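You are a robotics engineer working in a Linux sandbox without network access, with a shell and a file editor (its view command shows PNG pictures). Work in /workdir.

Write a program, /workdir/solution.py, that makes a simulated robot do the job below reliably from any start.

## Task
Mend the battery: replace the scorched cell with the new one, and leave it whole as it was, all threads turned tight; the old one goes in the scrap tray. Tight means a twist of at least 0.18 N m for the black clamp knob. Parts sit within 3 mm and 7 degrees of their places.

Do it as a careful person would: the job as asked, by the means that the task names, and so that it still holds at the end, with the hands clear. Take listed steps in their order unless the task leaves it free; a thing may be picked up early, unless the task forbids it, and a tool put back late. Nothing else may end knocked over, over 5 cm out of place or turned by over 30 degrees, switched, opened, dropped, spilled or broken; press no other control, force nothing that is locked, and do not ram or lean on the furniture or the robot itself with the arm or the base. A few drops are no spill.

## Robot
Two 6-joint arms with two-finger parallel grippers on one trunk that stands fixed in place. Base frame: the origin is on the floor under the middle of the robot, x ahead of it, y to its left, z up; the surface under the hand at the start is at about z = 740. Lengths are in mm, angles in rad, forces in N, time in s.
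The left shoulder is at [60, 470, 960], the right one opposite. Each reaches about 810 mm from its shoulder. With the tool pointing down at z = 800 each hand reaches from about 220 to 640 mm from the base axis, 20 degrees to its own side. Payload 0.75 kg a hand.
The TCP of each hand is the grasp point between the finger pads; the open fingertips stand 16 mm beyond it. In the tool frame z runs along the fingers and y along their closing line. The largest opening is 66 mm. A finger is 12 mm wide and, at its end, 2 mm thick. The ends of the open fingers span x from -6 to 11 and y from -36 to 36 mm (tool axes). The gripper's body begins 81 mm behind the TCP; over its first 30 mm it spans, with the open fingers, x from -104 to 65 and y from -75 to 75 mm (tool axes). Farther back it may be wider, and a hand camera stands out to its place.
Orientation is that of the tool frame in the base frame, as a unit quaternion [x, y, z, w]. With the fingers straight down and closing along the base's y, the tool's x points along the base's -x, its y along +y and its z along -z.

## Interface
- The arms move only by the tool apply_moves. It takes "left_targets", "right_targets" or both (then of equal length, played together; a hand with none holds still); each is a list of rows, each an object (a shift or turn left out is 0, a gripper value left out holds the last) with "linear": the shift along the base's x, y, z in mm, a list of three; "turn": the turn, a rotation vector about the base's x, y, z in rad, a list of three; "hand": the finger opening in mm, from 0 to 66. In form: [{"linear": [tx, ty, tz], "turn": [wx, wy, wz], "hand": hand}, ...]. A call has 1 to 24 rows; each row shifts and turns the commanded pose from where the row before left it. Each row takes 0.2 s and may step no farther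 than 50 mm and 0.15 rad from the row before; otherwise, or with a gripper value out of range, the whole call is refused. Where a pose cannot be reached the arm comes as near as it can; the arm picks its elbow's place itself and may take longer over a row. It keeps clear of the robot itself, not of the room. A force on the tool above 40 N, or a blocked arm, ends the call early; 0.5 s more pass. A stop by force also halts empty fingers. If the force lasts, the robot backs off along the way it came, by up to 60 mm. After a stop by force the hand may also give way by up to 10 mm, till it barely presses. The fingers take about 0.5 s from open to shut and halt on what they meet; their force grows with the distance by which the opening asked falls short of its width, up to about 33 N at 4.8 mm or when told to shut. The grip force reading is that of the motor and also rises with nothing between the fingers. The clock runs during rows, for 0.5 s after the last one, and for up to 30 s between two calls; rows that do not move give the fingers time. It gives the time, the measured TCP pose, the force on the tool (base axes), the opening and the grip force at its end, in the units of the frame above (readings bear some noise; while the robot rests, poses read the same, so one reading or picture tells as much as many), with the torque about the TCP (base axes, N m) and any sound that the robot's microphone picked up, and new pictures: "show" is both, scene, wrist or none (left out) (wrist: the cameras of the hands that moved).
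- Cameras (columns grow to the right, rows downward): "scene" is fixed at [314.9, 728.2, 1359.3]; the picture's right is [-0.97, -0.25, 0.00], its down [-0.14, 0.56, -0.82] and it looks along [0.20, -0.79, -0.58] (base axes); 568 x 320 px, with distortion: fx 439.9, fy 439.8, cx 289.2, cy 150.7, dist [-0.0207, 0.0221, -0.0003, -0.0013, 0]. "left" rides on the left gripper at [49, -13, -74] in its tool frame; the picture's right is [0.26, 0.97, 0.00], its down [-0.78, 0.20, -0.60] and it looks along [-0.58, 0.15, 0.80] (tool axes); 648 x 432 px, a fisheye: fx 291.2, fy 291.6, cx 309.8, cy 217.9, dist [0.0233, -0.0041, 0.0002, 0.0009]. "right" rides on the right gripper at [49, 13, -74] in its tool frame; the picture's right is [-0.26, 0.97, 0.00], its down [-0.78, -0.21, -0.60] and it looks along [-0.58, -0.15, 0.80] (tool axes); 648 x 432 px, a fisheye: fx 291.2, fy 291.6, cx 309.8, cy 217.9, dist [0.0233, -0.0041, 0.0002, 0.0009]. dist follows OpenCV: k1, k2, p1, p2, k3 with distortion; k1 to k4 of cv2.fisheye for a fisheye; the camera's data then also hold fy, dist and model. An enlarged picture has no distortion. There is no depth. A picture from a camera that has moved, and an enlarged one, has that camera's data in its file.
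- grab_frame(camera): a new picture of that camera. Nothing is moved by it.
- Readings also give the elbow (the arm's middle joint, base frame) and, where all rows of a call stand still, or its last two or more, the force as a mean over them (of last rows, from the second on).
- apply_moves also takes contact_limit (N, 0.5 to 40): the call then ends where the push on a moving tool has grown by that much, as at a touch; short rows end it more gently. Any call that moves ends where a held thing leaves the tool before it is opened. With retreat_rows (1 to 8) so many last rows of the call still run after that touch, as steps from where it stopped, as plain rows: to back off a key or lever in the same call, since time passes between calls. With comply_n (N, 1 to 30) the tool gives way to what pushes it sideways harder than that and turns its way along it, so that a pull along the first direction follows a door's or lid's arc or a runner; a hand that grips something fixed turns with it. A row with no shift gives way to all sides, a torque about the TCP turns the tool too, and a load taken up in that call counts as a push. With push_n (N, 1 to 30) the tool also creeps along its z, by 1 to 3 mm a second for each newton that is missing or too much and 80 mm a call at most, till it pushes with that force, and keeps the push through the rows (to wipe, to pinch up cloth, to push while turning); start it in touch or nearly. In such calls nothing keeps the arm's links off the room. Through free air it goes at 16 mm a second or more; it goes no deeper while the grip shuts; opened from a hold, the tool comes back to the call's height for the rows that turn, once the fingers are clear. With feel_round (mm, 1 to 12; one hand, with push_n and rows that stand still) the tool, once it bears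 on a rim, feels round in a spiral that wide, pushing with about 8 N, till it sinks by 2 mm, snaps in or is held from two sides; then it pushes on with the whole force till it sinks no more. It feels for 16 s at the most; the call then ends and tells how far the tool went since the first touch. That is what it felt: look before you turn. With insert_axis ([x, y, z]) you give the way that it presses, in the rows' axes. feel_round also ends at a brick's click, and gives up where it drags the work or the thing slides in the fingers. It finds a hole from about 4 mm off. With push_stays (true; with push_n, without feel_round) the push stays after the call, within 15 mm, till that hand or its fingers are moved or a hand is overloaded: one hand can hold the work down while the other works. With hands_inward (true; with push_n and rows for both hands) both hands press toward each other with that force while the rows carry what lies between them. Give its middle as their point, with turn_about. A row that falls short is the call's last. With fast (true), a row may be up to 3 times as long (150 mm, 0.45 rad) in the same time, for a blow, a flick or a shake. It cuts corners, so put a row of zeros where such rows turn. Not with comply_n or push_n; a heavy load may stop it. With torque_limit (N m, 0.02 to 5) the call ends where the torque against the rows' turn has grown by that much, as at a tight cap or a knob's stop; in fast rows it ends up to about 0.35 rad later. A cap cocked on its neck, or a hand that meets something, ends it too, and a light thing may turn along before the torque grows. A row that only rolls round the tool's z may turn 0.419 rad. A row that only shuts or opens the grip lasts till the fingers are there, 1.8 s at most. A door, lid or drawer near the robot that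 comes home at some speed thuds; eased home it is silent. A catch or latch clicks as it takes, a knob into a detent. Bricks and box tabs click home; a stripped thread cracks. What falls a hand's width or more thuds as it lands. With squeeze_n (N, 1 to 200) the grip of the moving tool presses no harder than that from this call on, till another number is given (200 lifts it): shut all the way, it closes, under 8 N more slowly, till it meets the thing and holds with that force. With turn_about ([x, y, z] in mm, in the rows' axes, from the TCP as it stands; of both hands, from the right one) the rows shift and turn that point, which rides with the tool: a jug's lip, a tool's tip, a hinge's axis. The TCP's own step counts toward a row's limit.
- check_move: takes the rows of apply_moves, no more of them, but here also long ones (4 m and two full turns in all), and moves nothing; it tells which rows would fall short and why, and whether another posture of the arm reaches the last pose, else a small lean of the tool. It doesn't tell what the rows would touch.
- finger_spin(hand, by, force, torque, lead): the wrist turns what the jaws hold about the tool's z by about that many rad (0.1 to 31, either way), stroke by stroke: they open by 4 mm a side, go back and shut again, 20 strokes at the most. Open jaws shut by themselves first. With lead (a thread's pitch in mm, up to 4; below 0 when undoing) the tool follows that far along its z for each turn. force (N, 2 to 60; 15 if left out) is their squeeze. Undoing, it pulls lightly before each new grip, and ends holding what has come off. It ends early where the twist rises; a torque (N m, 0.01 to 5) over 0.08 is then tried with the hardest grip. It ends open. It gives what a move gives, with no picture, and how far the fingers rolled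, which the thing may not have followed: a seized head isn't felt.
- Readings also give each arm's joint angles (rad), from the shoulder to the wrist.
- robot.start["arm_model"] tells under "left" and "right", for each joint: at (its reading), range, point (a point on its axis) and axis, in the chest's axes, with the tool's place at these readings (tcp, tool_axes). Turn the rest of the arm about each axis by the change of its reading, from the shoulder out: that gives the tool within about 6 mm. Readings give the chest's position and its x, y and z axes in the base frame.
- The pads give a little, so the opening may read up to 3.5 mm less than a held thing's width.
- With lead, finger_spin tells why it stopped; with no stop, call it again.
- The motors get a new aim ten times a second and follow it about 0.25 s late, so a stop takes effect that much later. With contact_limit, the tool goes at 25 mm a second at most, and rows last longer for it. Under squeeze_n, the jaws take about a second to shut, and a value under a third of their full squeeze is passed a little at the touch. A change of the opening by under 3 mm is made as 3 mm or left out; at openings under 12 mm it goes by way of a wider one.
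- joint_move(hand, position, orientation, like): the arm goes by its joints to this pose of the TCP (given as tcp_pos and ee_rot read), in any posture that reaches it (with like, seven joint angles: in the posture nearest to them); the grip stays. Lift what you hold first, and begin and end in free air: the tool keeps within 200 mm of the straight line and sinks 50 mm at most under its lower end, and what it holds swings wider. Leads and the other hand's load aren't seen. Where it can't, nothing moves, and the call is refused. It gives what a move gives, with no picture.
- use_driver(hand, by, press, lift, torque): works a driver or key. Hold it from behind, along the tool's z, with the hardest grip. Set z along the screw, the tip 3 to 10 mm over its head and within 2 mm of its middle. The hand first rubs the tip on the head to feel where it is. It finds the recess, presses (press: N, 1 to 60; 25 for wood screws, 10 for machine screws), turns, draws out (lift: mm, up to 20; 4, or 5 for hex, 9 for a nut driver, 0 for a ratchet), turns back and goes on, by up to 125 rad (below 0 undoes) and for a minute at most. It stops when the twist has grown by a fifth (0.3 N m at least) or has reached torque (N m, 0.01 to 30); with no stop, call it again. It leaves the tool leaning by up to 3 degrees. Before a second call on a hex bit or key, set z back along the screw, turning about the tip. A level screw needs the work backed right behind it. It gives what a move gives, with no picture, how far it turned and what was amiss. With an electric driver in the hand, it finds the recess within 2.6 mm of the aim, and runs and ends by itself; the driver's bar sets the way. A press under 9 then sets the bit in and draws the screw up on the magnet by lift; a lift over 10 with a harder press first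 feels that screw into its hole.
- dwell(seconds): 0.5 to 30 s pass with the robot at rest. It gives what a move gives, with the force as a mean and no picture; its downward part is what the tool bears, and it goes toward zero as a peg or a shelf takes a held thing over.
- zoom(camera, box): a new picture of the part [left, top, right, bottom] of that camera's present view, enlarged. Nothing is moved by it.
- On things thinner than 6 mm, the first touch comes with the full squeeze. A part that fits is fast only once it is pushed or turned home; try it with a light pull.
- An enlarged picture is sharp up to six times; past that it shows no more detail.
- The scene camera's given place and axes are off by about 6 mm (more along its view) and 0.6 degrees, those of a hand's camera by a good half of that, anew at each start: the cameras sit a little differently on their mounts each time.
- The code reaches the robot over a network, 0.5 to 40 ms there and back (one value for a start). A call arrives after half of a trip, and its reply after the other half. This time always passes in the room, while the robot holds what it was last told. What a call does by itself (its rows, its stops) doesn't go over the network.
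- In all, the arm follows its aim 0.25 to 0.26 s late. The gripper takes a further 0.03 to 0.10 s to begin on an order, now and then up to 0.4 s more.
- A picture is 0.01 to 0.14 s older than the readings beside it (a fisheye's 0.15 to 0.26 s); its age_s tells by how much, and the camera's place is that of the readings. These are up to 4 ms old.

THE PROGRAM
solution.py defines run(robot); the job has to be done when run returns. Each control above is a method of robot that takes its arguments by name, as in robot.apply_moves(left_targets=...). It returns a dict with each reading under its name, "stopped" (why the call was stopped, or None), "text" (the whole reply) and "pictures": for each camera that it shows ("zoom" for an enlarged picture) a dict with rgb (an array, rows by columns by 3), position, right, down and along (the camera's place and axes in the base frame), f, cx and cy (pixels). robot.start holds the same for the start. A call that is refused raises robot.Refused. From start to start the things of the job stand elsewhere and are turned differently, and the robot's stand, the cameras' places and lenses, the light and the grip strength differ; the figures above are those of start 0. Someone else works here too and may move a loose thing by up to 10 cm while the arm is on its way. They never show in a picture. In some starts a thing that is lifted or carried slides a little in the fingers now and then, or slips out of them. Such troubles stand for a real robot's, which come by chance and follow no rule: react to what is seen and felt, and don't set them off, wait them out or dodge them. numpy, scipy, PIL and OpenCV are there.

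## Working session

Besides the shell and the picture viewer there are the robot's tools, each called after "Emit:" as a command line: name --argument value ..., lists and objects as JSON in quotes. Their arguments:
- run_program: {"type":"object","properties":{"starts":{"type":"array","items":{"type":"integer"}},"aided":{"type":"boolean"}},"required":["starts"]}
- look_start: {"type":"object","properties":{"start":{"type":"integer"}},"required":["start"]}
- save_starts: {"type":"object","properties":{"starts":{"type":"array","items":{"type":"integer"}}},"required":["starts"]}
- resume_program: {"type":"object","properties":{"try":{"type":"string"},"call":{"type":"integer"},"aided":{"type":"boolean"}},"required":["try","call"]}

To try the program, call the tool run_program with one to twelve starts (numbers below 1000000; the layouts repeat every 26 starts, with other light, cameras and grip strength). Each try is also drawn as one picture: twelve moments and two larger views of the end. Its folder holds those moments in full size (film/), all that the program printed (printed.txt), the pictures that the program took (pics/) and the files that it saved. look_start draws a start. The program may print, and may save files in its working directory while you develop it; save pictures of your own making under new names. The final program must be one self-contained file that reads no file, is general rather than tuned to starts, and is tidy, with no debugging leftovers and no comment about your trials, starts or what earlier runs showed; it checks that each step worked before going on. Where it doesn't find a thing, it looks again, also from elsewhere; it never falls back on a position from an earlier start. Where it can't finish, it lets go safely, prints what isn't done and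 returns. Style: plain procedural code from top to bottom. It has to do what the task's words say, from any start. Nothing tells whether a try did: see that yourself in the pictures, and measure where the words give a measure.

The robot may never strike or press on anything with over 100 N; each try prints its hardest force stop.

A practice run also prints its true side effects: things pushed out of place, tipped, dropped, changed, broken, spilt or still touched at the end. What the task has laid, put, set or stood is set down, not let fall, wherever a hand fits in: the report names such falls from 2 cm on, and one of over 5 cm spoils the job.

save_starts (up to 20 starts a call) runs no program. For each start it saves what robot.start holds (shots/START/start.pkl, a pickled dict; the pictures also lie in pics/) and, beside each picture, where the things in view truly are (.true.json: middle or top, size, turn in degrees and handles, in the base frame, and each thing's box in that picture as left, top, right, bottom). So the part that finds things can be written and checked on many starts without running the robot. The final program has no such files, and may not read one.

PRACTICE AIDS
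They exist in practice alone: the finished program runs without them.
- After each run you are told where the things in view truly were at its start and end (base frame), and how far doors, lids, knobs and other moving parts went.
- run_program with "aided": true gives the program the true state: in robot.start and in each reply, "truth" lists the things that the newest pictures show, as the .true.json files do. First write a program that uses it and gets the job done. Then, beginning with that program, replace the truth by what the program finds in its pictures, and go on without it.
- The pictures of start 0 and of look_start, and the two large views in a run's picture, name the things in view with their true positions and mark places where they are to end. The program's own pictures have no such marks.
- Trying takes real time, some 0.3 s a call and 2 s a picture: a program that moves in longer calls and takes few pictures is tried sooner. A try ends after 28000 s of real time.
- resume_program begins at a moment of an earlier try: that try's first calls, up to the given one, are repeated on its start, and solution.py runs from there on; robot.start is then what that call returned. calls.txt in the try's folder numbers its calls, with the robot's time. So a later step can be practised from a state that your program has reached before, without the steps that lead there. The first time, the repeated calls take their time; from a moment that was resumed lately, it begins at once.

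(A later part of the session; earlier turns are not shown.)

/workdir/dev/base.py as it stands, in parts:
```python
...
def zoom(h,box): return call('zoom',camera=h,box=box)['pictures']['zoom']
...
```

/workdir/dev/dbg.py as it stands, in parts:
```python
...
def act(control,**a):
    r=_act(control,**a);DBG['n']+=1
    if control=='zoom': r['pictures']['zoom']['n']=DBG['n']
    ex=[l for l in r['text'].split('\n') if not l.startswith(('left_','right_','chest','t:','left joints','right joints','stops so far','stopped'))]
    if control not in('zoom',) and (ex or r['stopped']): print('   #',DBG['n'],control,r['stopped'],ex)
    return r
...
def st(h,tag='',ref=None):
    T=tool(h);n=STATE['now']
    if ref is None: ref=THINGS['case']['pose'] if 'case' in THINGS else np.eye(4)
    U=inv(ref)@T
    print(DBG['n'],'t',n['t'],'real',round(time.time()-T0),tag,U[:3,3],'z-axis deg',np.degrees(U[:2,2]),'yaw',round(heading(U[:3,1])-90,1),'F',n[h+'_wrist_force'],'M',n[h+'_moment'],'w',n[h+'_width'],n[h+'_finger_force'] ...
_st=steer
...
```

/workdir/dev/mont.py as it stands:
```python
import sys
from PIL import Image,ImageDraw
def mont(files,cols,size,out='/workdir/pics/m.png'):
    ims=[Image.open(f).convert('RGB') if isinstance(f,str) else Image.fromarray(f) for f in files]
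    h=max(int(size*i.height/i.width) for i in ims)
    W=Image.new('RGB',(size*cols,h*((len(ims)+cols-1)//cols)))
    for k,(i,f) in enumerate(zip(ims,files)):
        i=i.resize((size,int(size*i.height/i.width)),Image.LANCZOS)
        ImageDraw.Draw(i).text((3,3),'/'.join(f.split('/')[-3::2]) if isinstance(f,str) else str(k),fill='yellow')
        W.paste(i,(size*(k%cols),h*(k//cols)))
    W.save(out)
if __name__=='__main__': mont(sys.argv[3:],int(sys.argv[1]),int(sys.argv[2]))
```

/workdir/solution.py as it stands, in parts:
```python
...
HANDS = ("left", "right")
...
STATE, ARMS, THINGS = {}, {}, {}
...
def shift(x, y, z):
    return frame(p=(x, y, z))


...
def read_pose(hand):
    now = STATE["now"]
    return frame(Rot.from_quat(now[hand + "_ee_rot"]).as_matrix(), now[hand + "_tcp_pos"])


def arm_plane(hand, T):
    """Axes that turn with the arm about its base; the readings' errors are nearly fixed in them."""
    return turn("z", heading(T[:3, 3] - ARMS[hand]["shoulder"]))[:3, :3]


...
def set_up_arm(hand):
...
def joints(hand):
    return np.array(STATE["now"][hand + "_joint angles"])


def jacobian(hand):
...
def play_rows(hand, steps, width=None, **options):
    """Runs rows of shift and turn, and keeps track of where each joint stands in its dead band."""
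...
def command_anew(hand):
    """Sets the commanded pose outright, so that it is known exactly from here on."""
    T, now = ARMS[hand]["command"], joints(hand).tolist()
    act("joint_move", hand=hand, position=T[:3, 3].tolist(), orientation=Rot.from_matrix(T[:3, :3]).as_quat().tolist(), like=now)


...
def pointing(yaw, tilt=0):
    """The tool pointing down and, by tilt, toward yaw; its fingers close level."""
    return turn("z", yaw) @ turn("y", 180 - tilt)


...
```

```bash
cd /workdir; R=runs/010_start2; grep . $R/printed.txt | grep -v '   err\|  fit ' | tr -s ' ' | sed 's/z-axis deg//' | awk 'NR<22 || /KNOB|turned/'; cat > dev/sc.py <<'E'
import glob,sys;from PIL import Image
print(' '.join([f for f in sorted(glob.glob(sys.argv[1]+'/pics/*zoom.png')) if Image.open(f).width==568]))
E
python3 dev/mont.py 5 330 $(python3 dev/sc.py $R)
```

```text
mount (array([-1.95, -1.98, -3.78]), array([-0., 0., 0.]))
7 t 11.6 real 13 looked [-53.13 54.62 127.68]  [ 13.53 -12.45] yaw -45.7 F [-4.9, 3.4, 0.4] M [0.06, 0.01, 0.03] w 66.0 0.1
 exact 14 True 6 calls [-0.25 0.26 -0.08] [ 0.29 0.28 -0.23]
15 t 27.3 real 29 above [ 2.12 0.04 129.17]  [ 0.3 -0.51] yaw -169.1 F [4.3, -3.2, -1.4] M [0.05, 0.01, -0.08] w 42.1 0.0
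16 t 29.2 real 30 free [ 2.32 -0.76 129.37]  [ 0.52 -0.74] yaw -83.7 F [4.8, -4.7, -0.7] M [0.06, 0.03, -0.1] w 42.1 0.1
17 t 30.5 real 32 free [ 1.92 -1.76 131.27]  [ 0.33 -0.89] yaw 2.3 F [0.6, 1.2, -1.1] M [0.05, -0.04, -0.03] w 42.1 0.1
18 t 31.9 real 33 free [ 2.82 -2.46 129.07]  [ 0.65 -1.09] yaw 88.5 F [8.3, -7.5, -0.5] M [0.05, 0.01, -0.07] w 42.1 0.0
19 t 34.6 real 35 free [ 2.12 -1.26 130.27]  [ 0.45 -0.74] yaw -168.0 F [3.4, -2.5, -1.0] M [0.03, 0.04, 0.06] w 42.1 0.0
 exact 21 True 2 calls [0.08 0.06 0.13] [0.39 0.28 0.25]
21 t 38.2 real 38 ready [ -0.08 -0.06 103.87]  [ 0.28 -0.39] yaw -170.2 F [0.2, -0.5, 1.5] M [-0.04, -0.03, -0.03] w 42.1 0.0
23 t 41.9 real 47 turned [ -0.08 0.44 104.37]  [ 0.16 -0.25] yaw 86.9 F [3.8, -1.3, 7.9] M [0.07, 0.14, -0.12] w 26.3 32.9
24 t 43.2 real 50 open [ 0.72 0.04 104.17]  [ 0.4 -0.51] yaw 87.2 F [3.5, -4.0, 0.0] M [0.05, 0.08, 0.01] w 42.4 0.2
KNOB [-0.17 0.13 84.8 ] 0.8410584523054098
 exact 29 True 2 calls [-0.02 0.58 -0.39] [-0.41 -0.15 0.63]
29 t 50.0 real 61 ready [ 0.02 -0.58 105.19]  [-0.14 0.41] yaw -170.6 F [-7.7, 7.3, -1.2] M [-0.01, -0.04, -0.04] w 42.4 0.1
31 t 53.7 real 71 turned [ 0.82 -1.88 105.89]  [0.18 0.29] yaw 86.7 F [3.6, -1.4, 7.4] M [0.06, 0.02, -0.09] w 26.5 33.1
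32 t 55.4 real 76 open [ 1.52 -2.28 105.79]  [0.34 0.12] yaw 87.1 F [3.5, -2.1, 0.2] M [0.05, 0.05, -0.04] w 42.4 0.1
KNOB [-0.25 -0.02 85.23] 0.8787255588698893
 exact 35 True 0 calls [-0.19 0.65 1.27] [-0.55 -0.1 -0.07]
35 t 58.1 real 81 ready [ 0.19 -0.65 103.97]  [-0.1 0.55] yaw -169.9 F [-4.4, 4.4, 1.0] M [-0.07, 0.02, 0.08] w 42.4 0.0
37 t 62.5 real 91 turned [ 0.19 -1.15 104.67]  [-0.04 0.39] yaw 86.0 F [4.2, -3.0, 6.2] M [0.11, 0.09, -0.07] w 26.3 32.7
KNOB [-0.08 0.05 86.32] 0.8494635182521835
50 t 82.7 real 120 turned [ -0.38 -0.06 106.42]  [ 0.47 -0.34] yaw 87.3 F [5.5, -3.4, 0.0] M [0.02, -0.07, -0.08] w 26.3 32.7
KNOB [ 0.21 0.14 86.95] 0.8965680257635924
62 t 99.9 real 142 turned [ 0.47 0.39 106.42]  [0.06 0.34] yaw 87.1 F [0.2, 0.4, 6.4] M [0.04, 0.19, -0.05] w 26.5 32.6
KNOB [ 0.07 -0.03 87.19] 0.8918722985130966
77 t 123.3 real 170 turned [ 0.66 2.55 106.76]  [-0.13 -0.35] yaw 87.3 F [4.9, -4.6, 0.2] M [0.02, 0.0, -0.09] w 26.0 33.5
KNOB [ 0.28 0.16 88.3 ] 0.881822609268648
90 t 142.9 real 195 turned [ 0.29 0.06 108.22]  [-0.16 0.3 ] yaw 86.8 F [3.4, -2.0, 6.4] M [0.14, 0.5, -0.13] w 26.0 33.2
KNOB [ 0.12 0.13 88.9 ] 0.8531580392852625
104 t 164.4 real 219 turned [ 0.62 1.2 110.11]  [-0.06 -0.69] yaw 86.9 F [5.3, -5.1, 1.3] M [0.23, 0.15, -0.13] w 26.3 32.8
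KNOB [ 0.23 0.23 89.76] 0.9035909031694306
114 t 178.6 real 237 turned [ -0.39 -0.33 109.52]  [-0.04 0.41] yaw 87.2 F [2.1, -0.8, 2.4] M [-0.02, -0.02, -0.07] w 26.5 33.0
KNOB [ 0.23 0.02 89.99] 0.9178552001958212
120 t 186.4 real 252 turned [ 0.65 -0.35 109.31]  [0.08 0. ] yaw 87.0 F [1.7, -0.7, 2.8] M [-0.01, -0.06, -0.13] w 26.3 33.0
KNOB [ 0.2 0.03 90.11] 0.8770173604233407
132 t 204.9 real 278 turned [ 0.08 1.63 110.54]  [ 0.81 -0.22] yaw 87.3 F [8.4, -6.2, -0.3] M [0.01, 0.06, -0.03] w 26.3 33.0
KNOB [ 0.13 0.12 90.27] 0.8482219585407476
145 t 224.2 real 305 turned [ -0.33 -0.68 110.59]  [0.31 0.58] yaw 86.8 F [1.5, -2.4, 1.3] M [0.02, 0.01, -0.09] w 26.5 33.3
KNOB [-0.06 0.03 90.19] 0.900137798095903
160 t 247.7 real 335 turned [ 1.65 -1.85 109.9 ]  [ 0.18 -0.19] yaw 87.5 F [-0.2, -1.6, 4.8] M [0.01, 0.04, -0.07] w 26.0 33.4
KNOB [-0.11 0.01 90.25] 0.9160015859440758
175 t 270.4 real 364 turned [ 1.55 -4.23 119.4 ]  [ 0.52 -1.23] yaw 86.9 F [-4.1, 3.9, 0.0] M [-0.06, 0.0, -0.07] w 26.3 32.8
KNOB [-0.12 0.39 90.47] 0.8834532274803214
```

View /workdir/pics/m.png

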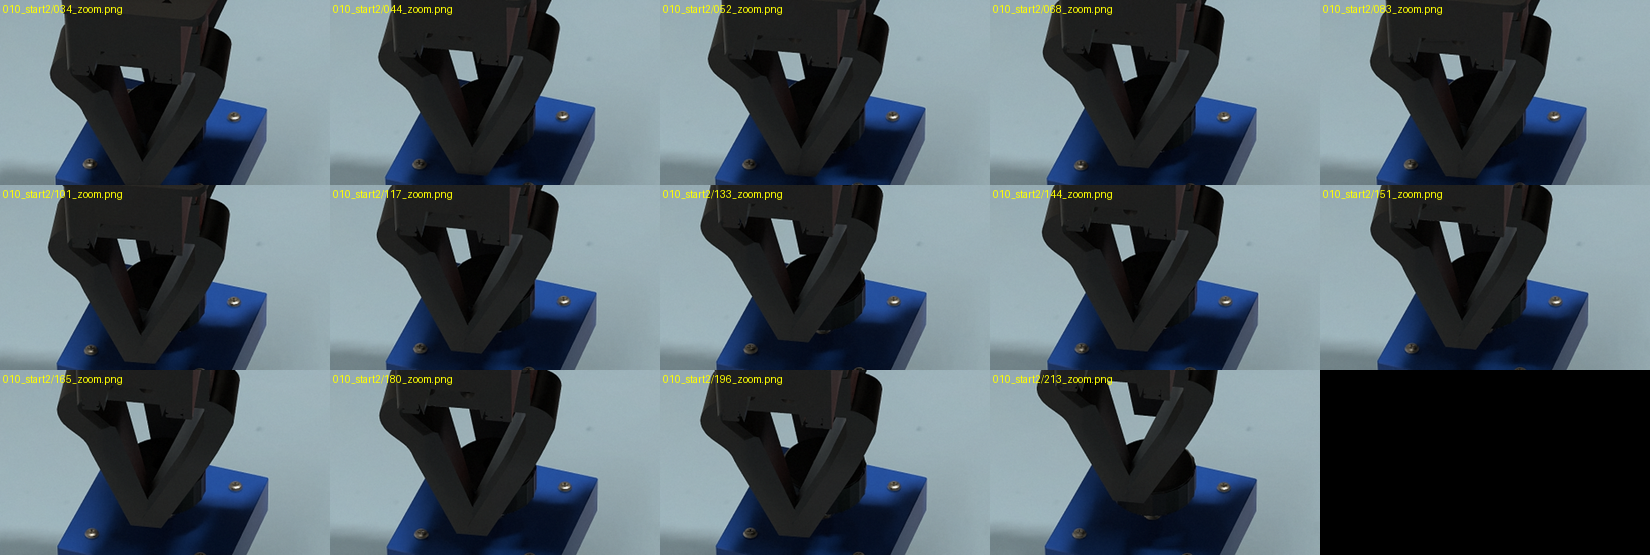

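```bash
cd /workdir; R=runs/010_start2; grep . $R/printed.txt | grep -v '   error\|  fit ' | tr -s ' ' | sed 's/z-axis deg//' | tail -32
```

```text
143 t 220.6 real 297 ready [ 0.07 0.92 110.79]  [0.08 0.77] yaw -170.2 F [-0.1, 1.1, 1.7] M [-0.05, 0.08, -0.02] w 42.1 0.0
145 t 224.2 real 305 turned [ -0.33 -0.68 110.59]  [0.31 0.58] yaw 86.8 F [1.5, -2.4, 1.3] M [0.02, 0.01, -0.09] w 26.5 33.3
146 t 225.1 real 306 open [ -0.43 -0.68 110.49]  [0.31 0.57] yaw 87.0 F [2.2, -2.5, 0.8] M [0.03, -0.03, -0.08] w 42.4 0.2
KNOB [-0.06 0.03 90.19] 0.900137798095903
 err [ 0.5 0.3 -0.2] want [ -6 -12 24 13 -26 -20] slack [ 3 1 -8 -3 3 4] cmd [-11 -20 35 19 -31 -26] got [ -1 -2 35 11 -36 -26] F [7.8, -7.7, -2.2]
 err [3.3 0.2 8.7] want [ -5 -11 -8 2 7 7] slack [-3 -8 8 4 -3 -4] cmd [ -5 -17 0 2 -2 12] got [-8 -8 -4 6 9 -3] F [3.8, -3.8, -2.9]
 err [ 0.9 -2. 3.4] want [ 3 -4 -5 -4 -2 10] slack [ -4 -10 6 4 3 3] cmd [ 9 -6 0 -10 -11 10] got [ 0 -8 3 -12 -12 9] F [2.8, -1.9, -2.2]
 err [-2.5 -2.3 0.2] want [ 3 4 -8 8 11 2] slack [ 3 -10 5 -4 -3 4] cmd [ 4 0 0 14 7 1] got [ 1 -2 0 12 -4 4] F [6.6, -4.7, -1.8]
 err [-1.3 0.7 -1.2] want [ 2 7 -9 -4 15 -2] slack [ 3 -8 5 4 3 3] cmd [ 2 0 6 -10 2 -8] got [ 4 0 -1 -6 12 2] F [2.7, -2.0, -2.4]
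 err [ 1.3 0.3 -1.5] want [-3 7 -8 2 3 -5] slack [ 3 -7 7 -4 3 -3] cmd [ -8 0 6 8 -15 -6] got [ 0 -2 2 13 -16 -8] F [5.9, -6.2, -0.6]
 err [ 0.8 3.9 -1.9] want [ -2 8 -10 -11 19 4] slack [-3 -6 7 4 -3 -4] cmd [ -3 0 7 -17 7 9] got [ -2 -5 24 -16 -6 0] F [9.3, -8.0, -2.0]
 err [ 1.8 -2.3 2.4] want [ -1 13 -33 5 24 3] slack [-3 -5 8 -4 -3 3] cmd [ 0 24 -44 9 28 4] got [ 0 1 -39 4 34 6] F [-8.7, 6.1, 0.1]
 err [-0.8 1. -8.3] want [ -1 11 8 1 -10 -3] slack [-3 8 -8 3 3 4] cmd [ 0 16 0 -5 -6 -8] got [ 0 17 -3 -7 -4 -3] F [-7.4, 6.4, 1.0]
 exact 158 False 9 calls [-1.66 -0.25 0.17] [-0.38 0.23 0.1 ]
158 t 243.5 real 326 ready [ 1.66 0.25 110.1 ]  [0.23 0.38] yaw -170.1 F [-7.4, 6.4, 1.0] M [-0.08, -0.01, 0.03] w 42.4 0.1
160 t 247.7 real 335 turned [ 1.65 -1.85 109.9 ]  [ 0.18 -0.19] yaw 87.5 F [-0.2, -1.6, 4.8] M [0.01, 0.04, -0.07] w 26.0 33.4
161 t 249.0 real 336 open [ 2.05 -2.66 109.9 ]  [ 0.34 -0.36] yaw 87.5 F [2.7, -2.9, -0.2] M [-0.01, 0.06, 0.0] w 42.1 0.1
KNOB [-0.11 0.01 90.25] 0.9160015859440758
 err [-2.6 -1.1 1.2] want [ 4 -15 25 1 -19 -10] slack [-4 0 -8 -3 3 4] cmd [ 10 -23 36 5 -23 -16] got [ 0 -1 29 6 -22 -26] F [8.2, -7.2, -2.0]
 err [ 0.8 -2.3 9.1] want [ 4 -16 -2 -5 1 16] slack [ 3 -8 8 4 -3 -4] cmd [ 4 -18 0 -10 -1 22] got [ 5 -14 8 -10 -1 8] F [3.7, -1.9, -2.8]
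 err [ 1.6 -2. 3.8] want [ -1 -1 -11 5 3 9] slack [ 4 -10 8 -4 -3 4] cmd [ 0 -7 0 8 -9 11] got [ 4 -6 -1 1 -8 17] F [2.6, -1.9, -1.6]
 err [ 1. 1.4 -0.1] want [ -5 6 -10 4 12 -8] slack [ 3 -10 7 3 -3 4] cmd [-10 0 0 4 4 -14] got [-1 -2 3 6 2 -3] F [0.1, -0.8, -2.8]
 err [ 2.2 1.2 -0.6] want [ -4 8 -13 -2 10 -5] slack [-3 -8 6 4 1 -3] cmd [-4 0 0 -8 -7 -6] got [ -2 -1 0 -6 -10 -3] F [0.6, -1.1, -2.3]
 err [-1. 0.8 -1.3] want [ -1 9 -13 4 19 -2] slack [-3 -7 5 -4 -3 -3] cmd [0 0 6 0 5 0] got [-4 0 -1 3 4 -7] F [4.9, -5.0, -1.4]
 err [-1.8 -0.8 -1.6] want [ 3 9 -11 1 15 5] slack [-3 -6 7 -3 2 -4] cmd [ 8 0 6 4 -6 10] got [ 0 0 4 0 -7 0] F [8.2, -6.4, -1.4]
 err [-1.9 -0.5 -0.3] want [ 2 9 -16 1 22 5] slack [ 3 -5 7 1 -3 3] cmd [ 3 0 0 2 10 5] got [ 2 -2 9 0 10 12] F [4.9, -3.8, -2.7]
 err [ 2.1 -2.3 1.3] want [ 0 11 -25 1 13 -8] slack [ 3 -4 8 3 3 4] cmd [ 0 21 -37 2 13 -15] got [ 1 0 -30 5 13 -8] F [-6.6, 5.7, -0.1]
 exact 173 False 9 calls [-1.15 2.63 -7.53] [ 0.79 0.5 -0.02]
173 t 266.8 real 355 ready [ 1.15 -2.63 117.8 ]  [ 0.5 -0.79] yaw -170.0 F [-6.6, 5.7, -0.1] M [-0.02, -0.06, 0.06] w 42.1 0.2
175 t 270.4 real 364 turned [ 1.55 -4.23 119.4 ]  [ 0.52 -1.23] yaw 86.9 F [-4.1, 3.9, 0.0] M [-0.06, 0.0, -0.07] w 26.3 32.8
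176 t 271.8 real 366 open [ 1.35 -4.03 119.4 ]  [ 0.52 -1.23] yaw 87.1 F [0.5, -0.9, -0.7] M [0.01, 0.1, -0.02] w 42.1 0.1
KNOB [-0.12 0.39 90.47] 0.8834532274803214
```

```bash
cd /workdir; cat > dev/x2.py <<'E'
def run(robot):
    STATE.update(robot=robot,now=robot.start)
    for h in HANDS: set_up_arm(h)
    h='left';C=shift(430,170,960)@pointing(-39);ARMS[h]['command']=C;command_anew(h)
    play_rows(h,[np.r_[0,0,-5,0,0,0]]*4);act('dwell',seconds=3)
    P=arm_plane(h,C)
    def case(name,f,n=8):
        A=[];Q=[];p0=read_pose(h)[:3,3];q0=joints(h)
        for k in range(n):
            play_rows(h,f(k))
            for i in range(3):
                if i: play_rows(h,[np.zeros(6)])
                A.append((read_pose(h)[:3,3]-p0)@P);Q.append((joints(h)-q0)/.001534)
        A=np.array(A).reshape(n,3,3);Q=np.array(Q).reshape(n,3,7);print(name)
        for j in range(2): print('   ','rt'[j],' | '.join(' '.join('%4.1f'%v for v in a[:,j]) for a in A))
        for j in (4,6): print('   ',j,' | '.join(' '.join('%4d'%round(v) for v in a[:,j]) for a in Q))
    sg=lambda k:(1 if k%4 in(0,3) else -1)
    case('roll .004x3',lambda k:[np.r_[0,0,0,0,0,.004*sg(k)]]*3,6)
    case('roll .1x3',lambda k:[np.r_[0,0,0,0,0,.1*sg(k)]]*3,6)
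    case('z -3',lambda k:[np.r_[0,0,-3,0,0,0]],6)
    case('z -1x3',lambda k:[np.r_[0,0,-1,0,0,0]]*3,6)
    case('j5 2mrad',lambda k:[jacobian(h)[:,4]*.002],8)
    case('j5 -.5mrad x4',lambda k:[jacobian(h)[:,4]*-.0005]*4,8)
E
cat dev/p[0-4]_*.py dev/x2.py dev/dbg.py > solution.py
```

```text
(no output)
```

Emit:
run_program --starts '[2]'

```text
start 2: the program ran to its end; ended at 104 s after 123 calls; force stops 0; side effects: none; picture: runs/011_start2/film.png
truly, at the start (base frame, mm): green cell middle [484.0, 119.0, 782.0], turned -90.0 degrees; green cell middle [456.0, 119.0, 782.0], turned -90.0 degrees; new cell middle [380.0, 131.0, 772.0], turned 32.0 degrees; blue contact lid middle [470.0, 105.0, 817.0], turned -90.0 degrees; black clamp knob middle [470.0, 105.0, 832.0], turned -90.0 degrees; scorched cell middle [456.0, 91.0, 782.0], turned -90.0 degrees; scrap top [352.0, -44.0, 744.0], turned 67.0 degrees; scrap tray middle [352.0, -44.0, 754.0], turned 67.0 degrees; battery case middle [470.0, 105.0, 790.0], turned -90.0 degrees; cell stand middle [490.0, 245.0, 750.0], turned -90.0 degrees; brass contact ring middle [520.0, -220.0, 744.0], turned -90.0 degrees; ball bearing middle [485.0, -285.0, 745.0], turned -90.0 degrees; blue blade fuse middle [468.0, 426.0, 758.0], turned -90.0 degrees
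truly, at the end (base frame, mm): green cell middle [484.0, 119.0, 782.0], turned -90.0 degrees; green cell middle [456.0, 119.0, 782.0], turned -90.0 degrees; new cell middle [380.0, 131.0, 772.0], turned 32.0 degrees; blue contact lid middle [470.0, 105.0, 817.0], turned -90.0 degrees; black clamp knob middle [470.0, 105.0, 832.0], turned -90.0 degrees; scorched cell middle [456.0, 91.0, 782.0], turned -90.0 degrees; scrap top [352.0, -44.0, 744.0], turned 67.0 degrees; battery case middle [470.0, 105.0, 790.0], turned -90.0 degrees; cell stand middle [490.0, 245.0, 750.0], turned -90.0 degrees; scrap tray middle [352.0, -44.0, 754.0], turned 67.0 degrees; blue blade fuse middle [468.0, 426.0, 758.0], turned -90.0 degrees; green terminal plug middle [520.0, 426.0, 757.0], turned -90.0 degrees; orange terminal plug middle [576.0, 426.0, 757.0], turned -90.0 degrees; red blade fuse middle [468.0, 478.0, 758.0], turned -90.0 degrees; leaflet middle [773.0, 144.0, 873.0], turned -100.0 degrees; green terminal plug middle [520.0, 478.0, 757.0], turned 90.0 degrees
```

```bash
cd /workdir; grep . runs/011_start2/printed.txt
```

```text
roll .004x3
    r -0.5 -0.5 -0.4 | -0.2 -0.3 -0.5 | -1.1 -1.0 -1.0 | -1.0 -1.0 -1.0 | -1.0 -1.0 -1.0 | -1.1 -1.0 -1.0
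    t  0.2  0.2  0.2 |  0.2  0.3  0.4 |  0.5  0.5  0.5 |  0.4  0.4  0.5 |  0.3  0.3  0.4 |  0.4  0.5  0.5
    4   -1   -1   -1 |   -1   -1   -1 |   -3   -3   -3 |   -1   -1   -1 |   -1   -1   -1 |   -1   -1   -1
    6    1    1    1 |   -3   -3   -3 |   -6   -7   -7 |   -8   -8   -8 |   -3   -3   -3 |   -3   -3   -3
roll .1x3
    r  0.5  0.4  0.3 |  0.3  0.2  0.2 |  0.2  0.5  0.4 |  0.8  0.7  0.6 |  0.6  0.6  0.6 | -0.7 -0.6 -0.5
    t -0.1 -0.2 -0.1 | -0.1 -0.1 -0.1 | -0.1 -0.3 -0.2 | -0.2 -0.2 -0.1 | -0.1  0.0  0.0 |  1.1  1.2  1.1
    4    1    1    1 |    1    1    1 |    1    1    1 |    1    1    1 |    1    1    1 |   -2   -2   -2
    6  186  187  187 |    4    3    3 | -191 -192 -192 |  -10   -8   -8 |  187  188  188 |    5    5    5
z -3
    r  1.1  1.1  1.2 |  2.3  2.2  2.2 |  3.2  3.2  3.1 |  2.7  2.6  2.5 |  3.0  2.4  2.3 |  2.4  2.4  2.3
    t  0.0 -0.1 -0.1 |  0.0 -0.0 -0.0 |  0.0  0.0  0.0 | -0.3 -0.2 -0.3 | -0.2 -0.1 -0.0 | -0.2 -0.2 -0.3
    4    0    1    1 |    1    1    1 |    1    1    1 |    1    1    1 |    1    1    1 |    1    1    1
    6    0   -3   -3 |   -3   -3   -3 |   -3   -3   -3 |   -3   -3   -3 |   -3   -3   -3 |   -3   -3   -3
z -1x3
    r -0.5 -0.6 -0.7 | -0.6 -0.4 -0.5 | -0.3 -0.3 -0.4 | -0.4 -0.6 -0.7 | -0.1 -0.1 -0.3 |  0.1 -0.0 -0.0
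    t -0.0 -0.0 -0.1 |  0.1  0.0 -0.0 | -0.1 -0.1 -0.1 |  0.0  0.1  0.1 |  0.1  0.0  0.0 | -0.2 -0.1 -0.1
    4    0    0    0 |    0    0    0 |    0    0    0 |    0    0    0 |    0    0    0 |    0    0    0
    6    0    0    0 |    0    0    0 |    0    0    0 |    0    0    0 |   -1   -1   -1 |   -1   -1   -1
j5 2mrad
    r -1.1 -1.1 -1.3 | -1.4 -1.5 -1.6 | -1.7 -1.8 -1.8 | -2.5 -2.6 -2.7 | -4.3 -4.3 -4.3 | -4.3 -4.3 -4.3 | -4.4 -4.5 -4.5 | -4.5 -4.6 -4.6
    t  0.3  0.3  0.3 |  0.3  0.3  0.2 |  0.3  0.3  0.1 |  0.4  0.3  0.4 |  0.2  0.1  0.0 |  0.1  0.1  0.1 |  0.2  0.1  0.1 |  0.2  0.1  0.4
    4    0    0    0 |    0    0    0 |    0    0    0 |    0    0    0 |    0    0    0 |    0    0    0 |    0    0    0 |    0    0    0
    6    0    0    0 |    0    0    0 |    0    0    0 |    0    0    0 |    0    0    0 |    0    0    0 |    0    0    0 |    0    0    0
j5 -.5mrad x4
    r -0.1 -0.1 -0.3 | -0.3 -0.3 -0.3 | -0.2 -0.2 -0.2 | -0.5 -0.3 -0.3 |  0.1  0.1  0.3 |  0.4  0.5  0.6 |  2.8  2.8  2.8 |  2.6  2.7  2.8
    t  0.0  0.0  0.0 |  0.0  0.0  0.0 |  0.1  0.1  0.1 |  0.1  0.1  0.2 |  0.1 -0.2 -0.2 | -0.2 -0.2 -0.1 | -0.2 -0.2 -0.2 | -0.2 -0.1 -0.2
    4    0    0    0 |    0    0    0 |    0    0    0 |    0    0    0 |    0    0    0 |    0    0    0 |    1    1    1 |    1    0    0
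    6    0    0    0 |    0    0    0 |    0    0    0 |    0    0    0 |    0    0    0 |    0    0    0 |    0    0    0 |    0    0    0
```

```bash
cd /workdir && ls . dev runs && cat dev/p0_head.py dev/p1_geom.py dev/p2_fit.py
```

```text
.:
dev
pics
runs
shots
solution.py
start0
tr.py

dev:
base.py
dbg.py
head.py
mont.py
p0_head.py
p1_geom.py
p2_fit.py
p3_arm.py
p4_look.py
sc.py
vis0.py
x1.py
x2.py

runs:
003_start2
004_start2
005_start2
005_start9
006_start2
007_start2
008_start2
009_start2
010_start2
011_start2
"""Mends the battery: knob off, lid off, scorched cell to the scrap tray, new cell in, lid on, knob tight.

Lengths are in mm. Poses are 4 x 4 matrices in a frame that is level with the table and pinned to the battery.
The arms' readings are corrected by fitting the parts' shapes to the pictures of the hand cameras.
"""
import time
from itertools import product

import cv2
import numpy as np
from numpy.linalg import inv, norm
from scipy.spatial.transform import Rotation as Rot

HANDS = ("left", "right")
TABLE = 740.0
UP = np.array([0, 0, 1.0])

# A shape is a list of (kind, x, y, half sizes or radius, foot, top). Rings and lines are edges without a body.
CASE_TOP, CELL_SEAT, LID_SEAT, KNOB_SEAT, ROD_TOP = 29.5, 10.0, 70.0, 84.0, 95.0
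SOCKETS = [(-14, -14), (-14, 14), (14, -14), (14, 14)]
CASE = [("box", 0, 0, (38.1, 58.1), 0.3, 5.6), ("box", 0, 0, (35, 35), 5.6, 18), ("box", 0, 0, (28, 28), 18, CASE_TOP),
        ("rod", 0, 0, 3, CASE_TOP, ROD_TOP)]
CELL = [("rod", 0, 0, 9.15, 0, 64.5)]
LID = [("box", 0, 0, (28, 28), 0, 14)]
KNOB = [("rod", 0, 0, 14, 5.4, 14.8)]

# Half the dead band that friction leaves in each joint (rad).
PLAY = np.array([4, 10, 8, 4, 3, 4]) / 1000
# Parts of a hand camera's picture to enlarge.
CLOSE, WIDE = [165, 20, 455, 310], [95, 0, 525, 400]

STATE, ARMS, THINGS = {}, {}, {}


# ---------------------------------------------------------------- frames

def frame(R=np.eye(3), p=(0, 0, 0)):
    T = np.eye(4)
    T[:3, :3], T[:3, 3] = R, p
    return T


def shift(x, y, z):
    return frame(p=(x, y, z))


def turn(axis, degrees):
    return frame(Rot.from_euler(axis, degrees, degrees=True).as_matrix())


def carry(T, points):
    return np.asarray(points, float) @ T[:3, :3].T + T[:3, 3]


def rotvec(T):
    return Rot.from_matrix(T[:3, :3]).as_rotvec()


def nudged(T, move, spin=(0, 0, 0)):
    """T shifted, and turned about its own origin, both in the outer frame's axes."""
    return frame(Rot.from_rotvec(spin).as_matrix() @ T[:3, :3], T[:3, 3] + move)


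def between(A, B):
    """The shift and the turn that take pose A to pose B."""
    return B[:3, 3] - A[:3, 3], rotvec(B[:3, :3] @ A[:3, :3].T)


def unit(v):
    return v / np.maximum(norm(v, axis=-1, keepdims=True), 1e-9)


def wrap(degrees, period=360):
    return (degrees + period / 2) % period - period / 2


def heading(v):
    return np.degrees(np.arctan2(v[1], v[0]))


def ahead(degrees):
    return np.array([np.cos(np.radians(degrees)), np.sin(np.radians(degrees)), 0])


def swing(a, b):
    """The shortest turn that takes direction a to direction b."""
    cross = np.cross(a, b)
    return unit(cross) * np.arctan2(norm(cross), np.dot(a, b))


def lean(T):
    return np.degrees(np.arccos(np.clip(T[2, 2], -1, 1)))


# ---------------------------------------------------------------- fitting shapes to the edges in a picture

def project(pic, points):
    """Pixels of points given in the camera's frame."""
    return points[..., :2] / np.maximum(points[..., 2:], 1.0) * pic["f"] + [pic["cx"], pic["cy"]]


def rays(pic, pixels):
    flat = (np.asarray(pixels, float) - [pic["cx"], pic["cy"]]) / pic["f"]
    return np.concatenate([flat, np.ones_like(flat[..., :1])], -1)


def hidden(shape, points, eye):
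    """Which points lie behind or inside the shape's solids, seen from the eye."""
    ray = eye - points
    ray[np.abs(ray) < 1e-6] = 1e-6
    out = np.zeros(len(points), bool)
    for kind, x, y, size, z0, z1 in shape:
        if kind in ("ring", "line"):
            continue
        half = np.broadcast_to(size, 2) - 0.15
        a = (np.r_[[x, y] - half, z0 + 0.15] - points) / ray
        b = (np.r_[[x, y] + half, z1 - 0.15] - points) / ray
        enter, leave = np.minimum(a, b).max(1), np.maximum(a, b).min(1)
        if kind == "rod":
            off, flat = points[:, :2] - [x, y], ray[:, :2]
            square = (flat ** 2).sum(1)
            middle = -(off * flat).sum(1) / square
            chord = np.sqrt(np.maximum(middle ** 2 - ((off ** 2).sum(1) - half[0] ** 2) / square, 0))
            enter, leave = np.maximum(enter, middle - chord), np.minimum(leave, middle + chord)
        out |= leave > np.maximum(enter, 0)
    return out


def outline(shape, eye, step):
    """Points and tangents along those edges of a shape that show from the eye."""
    points, tangents = [], []
    for kind, x, y, size, z0, z1 in shape:
        if kind == "line":
            lines = [((x[0], y[0], z0), (x[1], y[1], z1))]
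        elif kind == "box":
            corners = [(x + i * size[0], y + j * size[1]) for i, j in ((-1, -1), (1, -1), (1, 1), (-1, 1))]
            lines = [((*corners[k - 1], z), (*corners[k], z)) for k in range(4) for z in (z0, z1)]
            lines += [((*c, z0), (*c, z1)) for c in corners]
        else:
            a = np.linspace(0, 2 * np.pi, max(12, int(2 * np.pi * size / step)), endpoint=False)
            for z in {z0, z1}:
                points.append(np.c_[x + size * np.cos(a), y + size * np.sin(a), z + 0 * a])
                tangents.append(np.c_[-np.sin(a), np.cos(a), 0 * a])
            to_eye = eye[:2] - [x, y]
            lines = []
            if kind == "rod" and norm(to_eye) > 1.05 * size:
                for side in (-1, 1):
                    c = [x, y] + size * ahead(heading(to_eye) + side * np.degrees(np.arccos(size / norm(to_eye))))[:2]
                    lines.append(((*c, z0), (*c, z1)))
        for a, b in np.array(lines, float).reshape(-1, 2, 3):
            n = int(norm(b - a) / step)
            points.append(a + (b - a) * np.linspace(0, 1, n + 2)[1:-1, None])
            tangents.append(np.tile(unit(b - a), (n, 1)))
    points, tangents = np.concatenate(points), np.concatenate(tangents)
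    seen = ~hidden(shape, points, eye) & (norm(np.cross(tangents, unit(eye - points)), axis=1) > 0.2)
    return points[seen], tangents[seen]


def edge_points(pic, shape, T, step):
    """The outline's points that the picture shows, with their pixels and the normals there."""
    points, tangents = outline(shape, inv(T)[:3, 3], step)
    pixels = project(pic, carry(T, points))
    along = unit(project(pic, carry(T, points + 0.1 * tangents)) - pixels)
    rows, cols = pic["blind"].shape
    seen = (pixels > 4).all(1) & (pixels < [cols - 5, rows - 5]).all(1)
    seen[seen] = ~pic["blind"][pixels[seen, 1].astype(int), pixels[seen, 0].astype(int)]
    return points[seen], pixels[seen], np.c_[-along[seen, 1], along[seen, 0]]


def edge_hits(pic, pixels, normals, reach):
    """Offsets along each normal of the four sharpest edges within reach, and their weights."""
    s = np.arange(-reach - 5, reach + 6.0)
    profile = 0
    for aside in (-2, -1, 0, 1, 2):
        grid = pixels[:, None] + s[None, :, None] * normals[:, None] + aside * (normals[:, ::-1] * [1, -1])[:, None]
        profile = profile + cv2.remap(pic["tone"], grid.astype(np.float32), None, cv2.INTER_LINEAR,
                                      borderMode=cv2.BORDER_REPLICATE) / 5
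    slope = norm(profile[:, 2:] - profile[:, :-2], axis=2) / 2
    here, before, after = slope[:, 4:-4], slope[:, 3:-5], slope[:, 5:-3]
    sharp = here - np.minimum(slope[:, :-8], slope[:, 8:])
    sharp = np.where((here >= before) & (here > after), sharp, 0)
    exact = s[5:-5] + 0.5 * (before - after) / np.minimum(before - 2 * here + after, -1e-6)
    best = np.argsort(-sharp, axis=1)[:, :4]
    weight = np.clip((np.take_along_axis(sharp, best, 1) - 0.7) / 2.5, 0, 1)
    return np.where(weight > 0, np.take_along_axis(exact, best, 1), 0), weight


def likely_shifts(pic, pixels, normals, reach):
    """The picture shifts, up to reach, under which an outline lies best on edges that run its way."""
    if "ridges" not in pic:
        small = cv2.resize(pic["tone"], None, fx=0.5, fy=0.5, interpolation=cv2.INTER_AREA)
        small = small - cv2.GaussianBlur(small, (0, 0), 2.5)
        gx, gy = cv2.Sobel(small, -1, 1, 0) / 8, cv2.Sobel(small, -1, 0, 1) / 8
        pic["ridges"] = []
        for a in np.arange(8) * np.pi / 8:
            across = norm(gx * np.cos(a) + gy * np.sin(a), axis=2) - 1.5 * norm(gy * np.cos(a) - gx * np.sin(a), axis=2)
            ridge = cv2.dilate(np.clip(across / 3, 0, 1).astype(np.float32), np.ones((3, 3)))
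            ridge[pic["blind"][::2, ::2]] = 0.2
            pic["ridges"].append(cv2.GaussianBlur(ridge, (0, 0), 1.2))
    r = int(reach / 2) + 1
    ridges = [np.pad(ridge, r, constant_values=0.2) for ridge in pic["ridges"]]
    ways = np.round(np.arctan2(normals[:, 1], normals[:, 0]) * 8 / np.pi).astype(int) % 8
    total = sum(ridges[k][y:y + 2 * r + 1, x:x + 2 * r + 1] for k, (x, y) in zip(ways, (pixels / 2).astype(int)))
    ys, xs = np.nonzero((total == cv2.dilate(total, np.ones((5, 5)))) & (total > 0.8 * total.max()))
    order = np.argsort(-total[ys, xs])[:3]
    return 2.0 * (np.c_[xs, ys][order] - r)


def pose_step(pic, T, points, normals, miss, weights, guess, doubt):
    """One least-squares step that moves the points' pixels by miss along the normals, held back by the guess."""
    stiff = 1 / np.r_[[doubt[0]] * 3, np.radians([doubt[1], doubt[1], doubt[2]])] ** 2
    seen = carry(T, points)
    grad = np.c_[normals, -(normals * seen[:, :2]).sum(1) / seen[:, 2]] * pic["f"] / seen[:, 2:] @ T[:3, :3]
    J = np.c_[grad, np.cross(points, grad)]
    back = inv(T) @ guess
    change = np.linalg.solve(J.T * weights @ J + np.diag(stiff),
                             J.T * weights @ miss + stiff * np.r_[back[:3, 3], rotvec(back)])
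    return T @ frame(Rot.from_rotvec(change[3:]).as_matrix(), change[:3])


def settle(pic, shape, T, guess, doubt, step):
    """Pulls a pose onto the nearest edges. Gives the pose and the share of the outline that lies on edges."""
    share = 0.0
    for reach, widths in ((12, (6, 5, 4)), (8, (3.5, 3, 2.5, 2)), (5, (1.6, 1.3, 1, 0.8))):
        points, pixels, normals = edge_points(pic, shape, T, step)
        if len(points) < 20:
            return T, 0.0
        offsets, weights = edge_hits(pic, pixels, normals, reach)
        every = np.arange(len(points))
        for width in widths:
            miss = offsets - ((project(pic, carry(T, points)) - pixels) * normals).sum(1)[:, None]
            pull = weights / (1 + (miss / width) ** 2) ** 2
            pick = pull.argmax(1)
            miss = miss[every, pick]
            T = pose_step(pic, T, points, normals, miss, pull[every, pick] / (1.5 + width / 2) ** 2, guess, doubt)
        share = np.mean(np.minimum(2 * weights[every, pick], 1) / (1 + (miss / 1.5) ** 4))
    return T, share


def fit(pic, shape, guess, reach, doubt):
    """A shape's pose in the camera's frame, and how well it fits.

    reach is how far to search (mm); doubt is that of the guess: place (mm), lean and turn (degrees).
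    The upper and the lower half of the outline are also sought apart, which finds a lean.
    """
    scale = pic["f"] / max(guess[2, 3], 50)
    step = max(4 / scale, 0.8)
    points, pixels, normals = edge_points(pic, shape, guess, step)
    if len(points) < 20:
        return guess, 0.0
    moves = [(m, m) for m in [np.zeros(2), *likely_shifts(pic, pixels, normals, reach * scale)]]
    upper = points[:, 2] > (points[:, 2].min() + points[:, 2].max()) / 2
    if np.ptp(points[:, 2]) > 35 and min(upper.sum(), (~upper).sum()) > 15:
        moves += product(*[likely_shifts(pic, pixels[half], normals[half], reach * scale) for half in (upper, ~upper)])
    best, best_merit = (guess, 0.0), -1.0
    twice, axes = np.repeat(points, 2, 0), np.tile(np.eye(2), (len(points), 1))
    for high, low in moves:
        T, aim = guess, pixels + np.where(upper[:, None], high, low)
        for _ in range(2):
            miss = (aim - project(pic, carry(T, points))).ravel()
            T = pose_step(pic, T, twice, axes, miss, np.full(len(miss), 1 / len(points)), guess, doubt)
        T, share = settle(pic, shape, T, guess, doubt, step)
        off = inv(guess) @ T
        surprise = np.r_[off[:3, 3] / doubt[0], np.degrees(rotvec(off)) / [doubt[1], doubt[1], doubt[2]]]
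        merit = share - 0.003 * (surprise ** 2).sum()
        if merit > best_merit:
            best, best_merit = (T, share), merit
    return best
```

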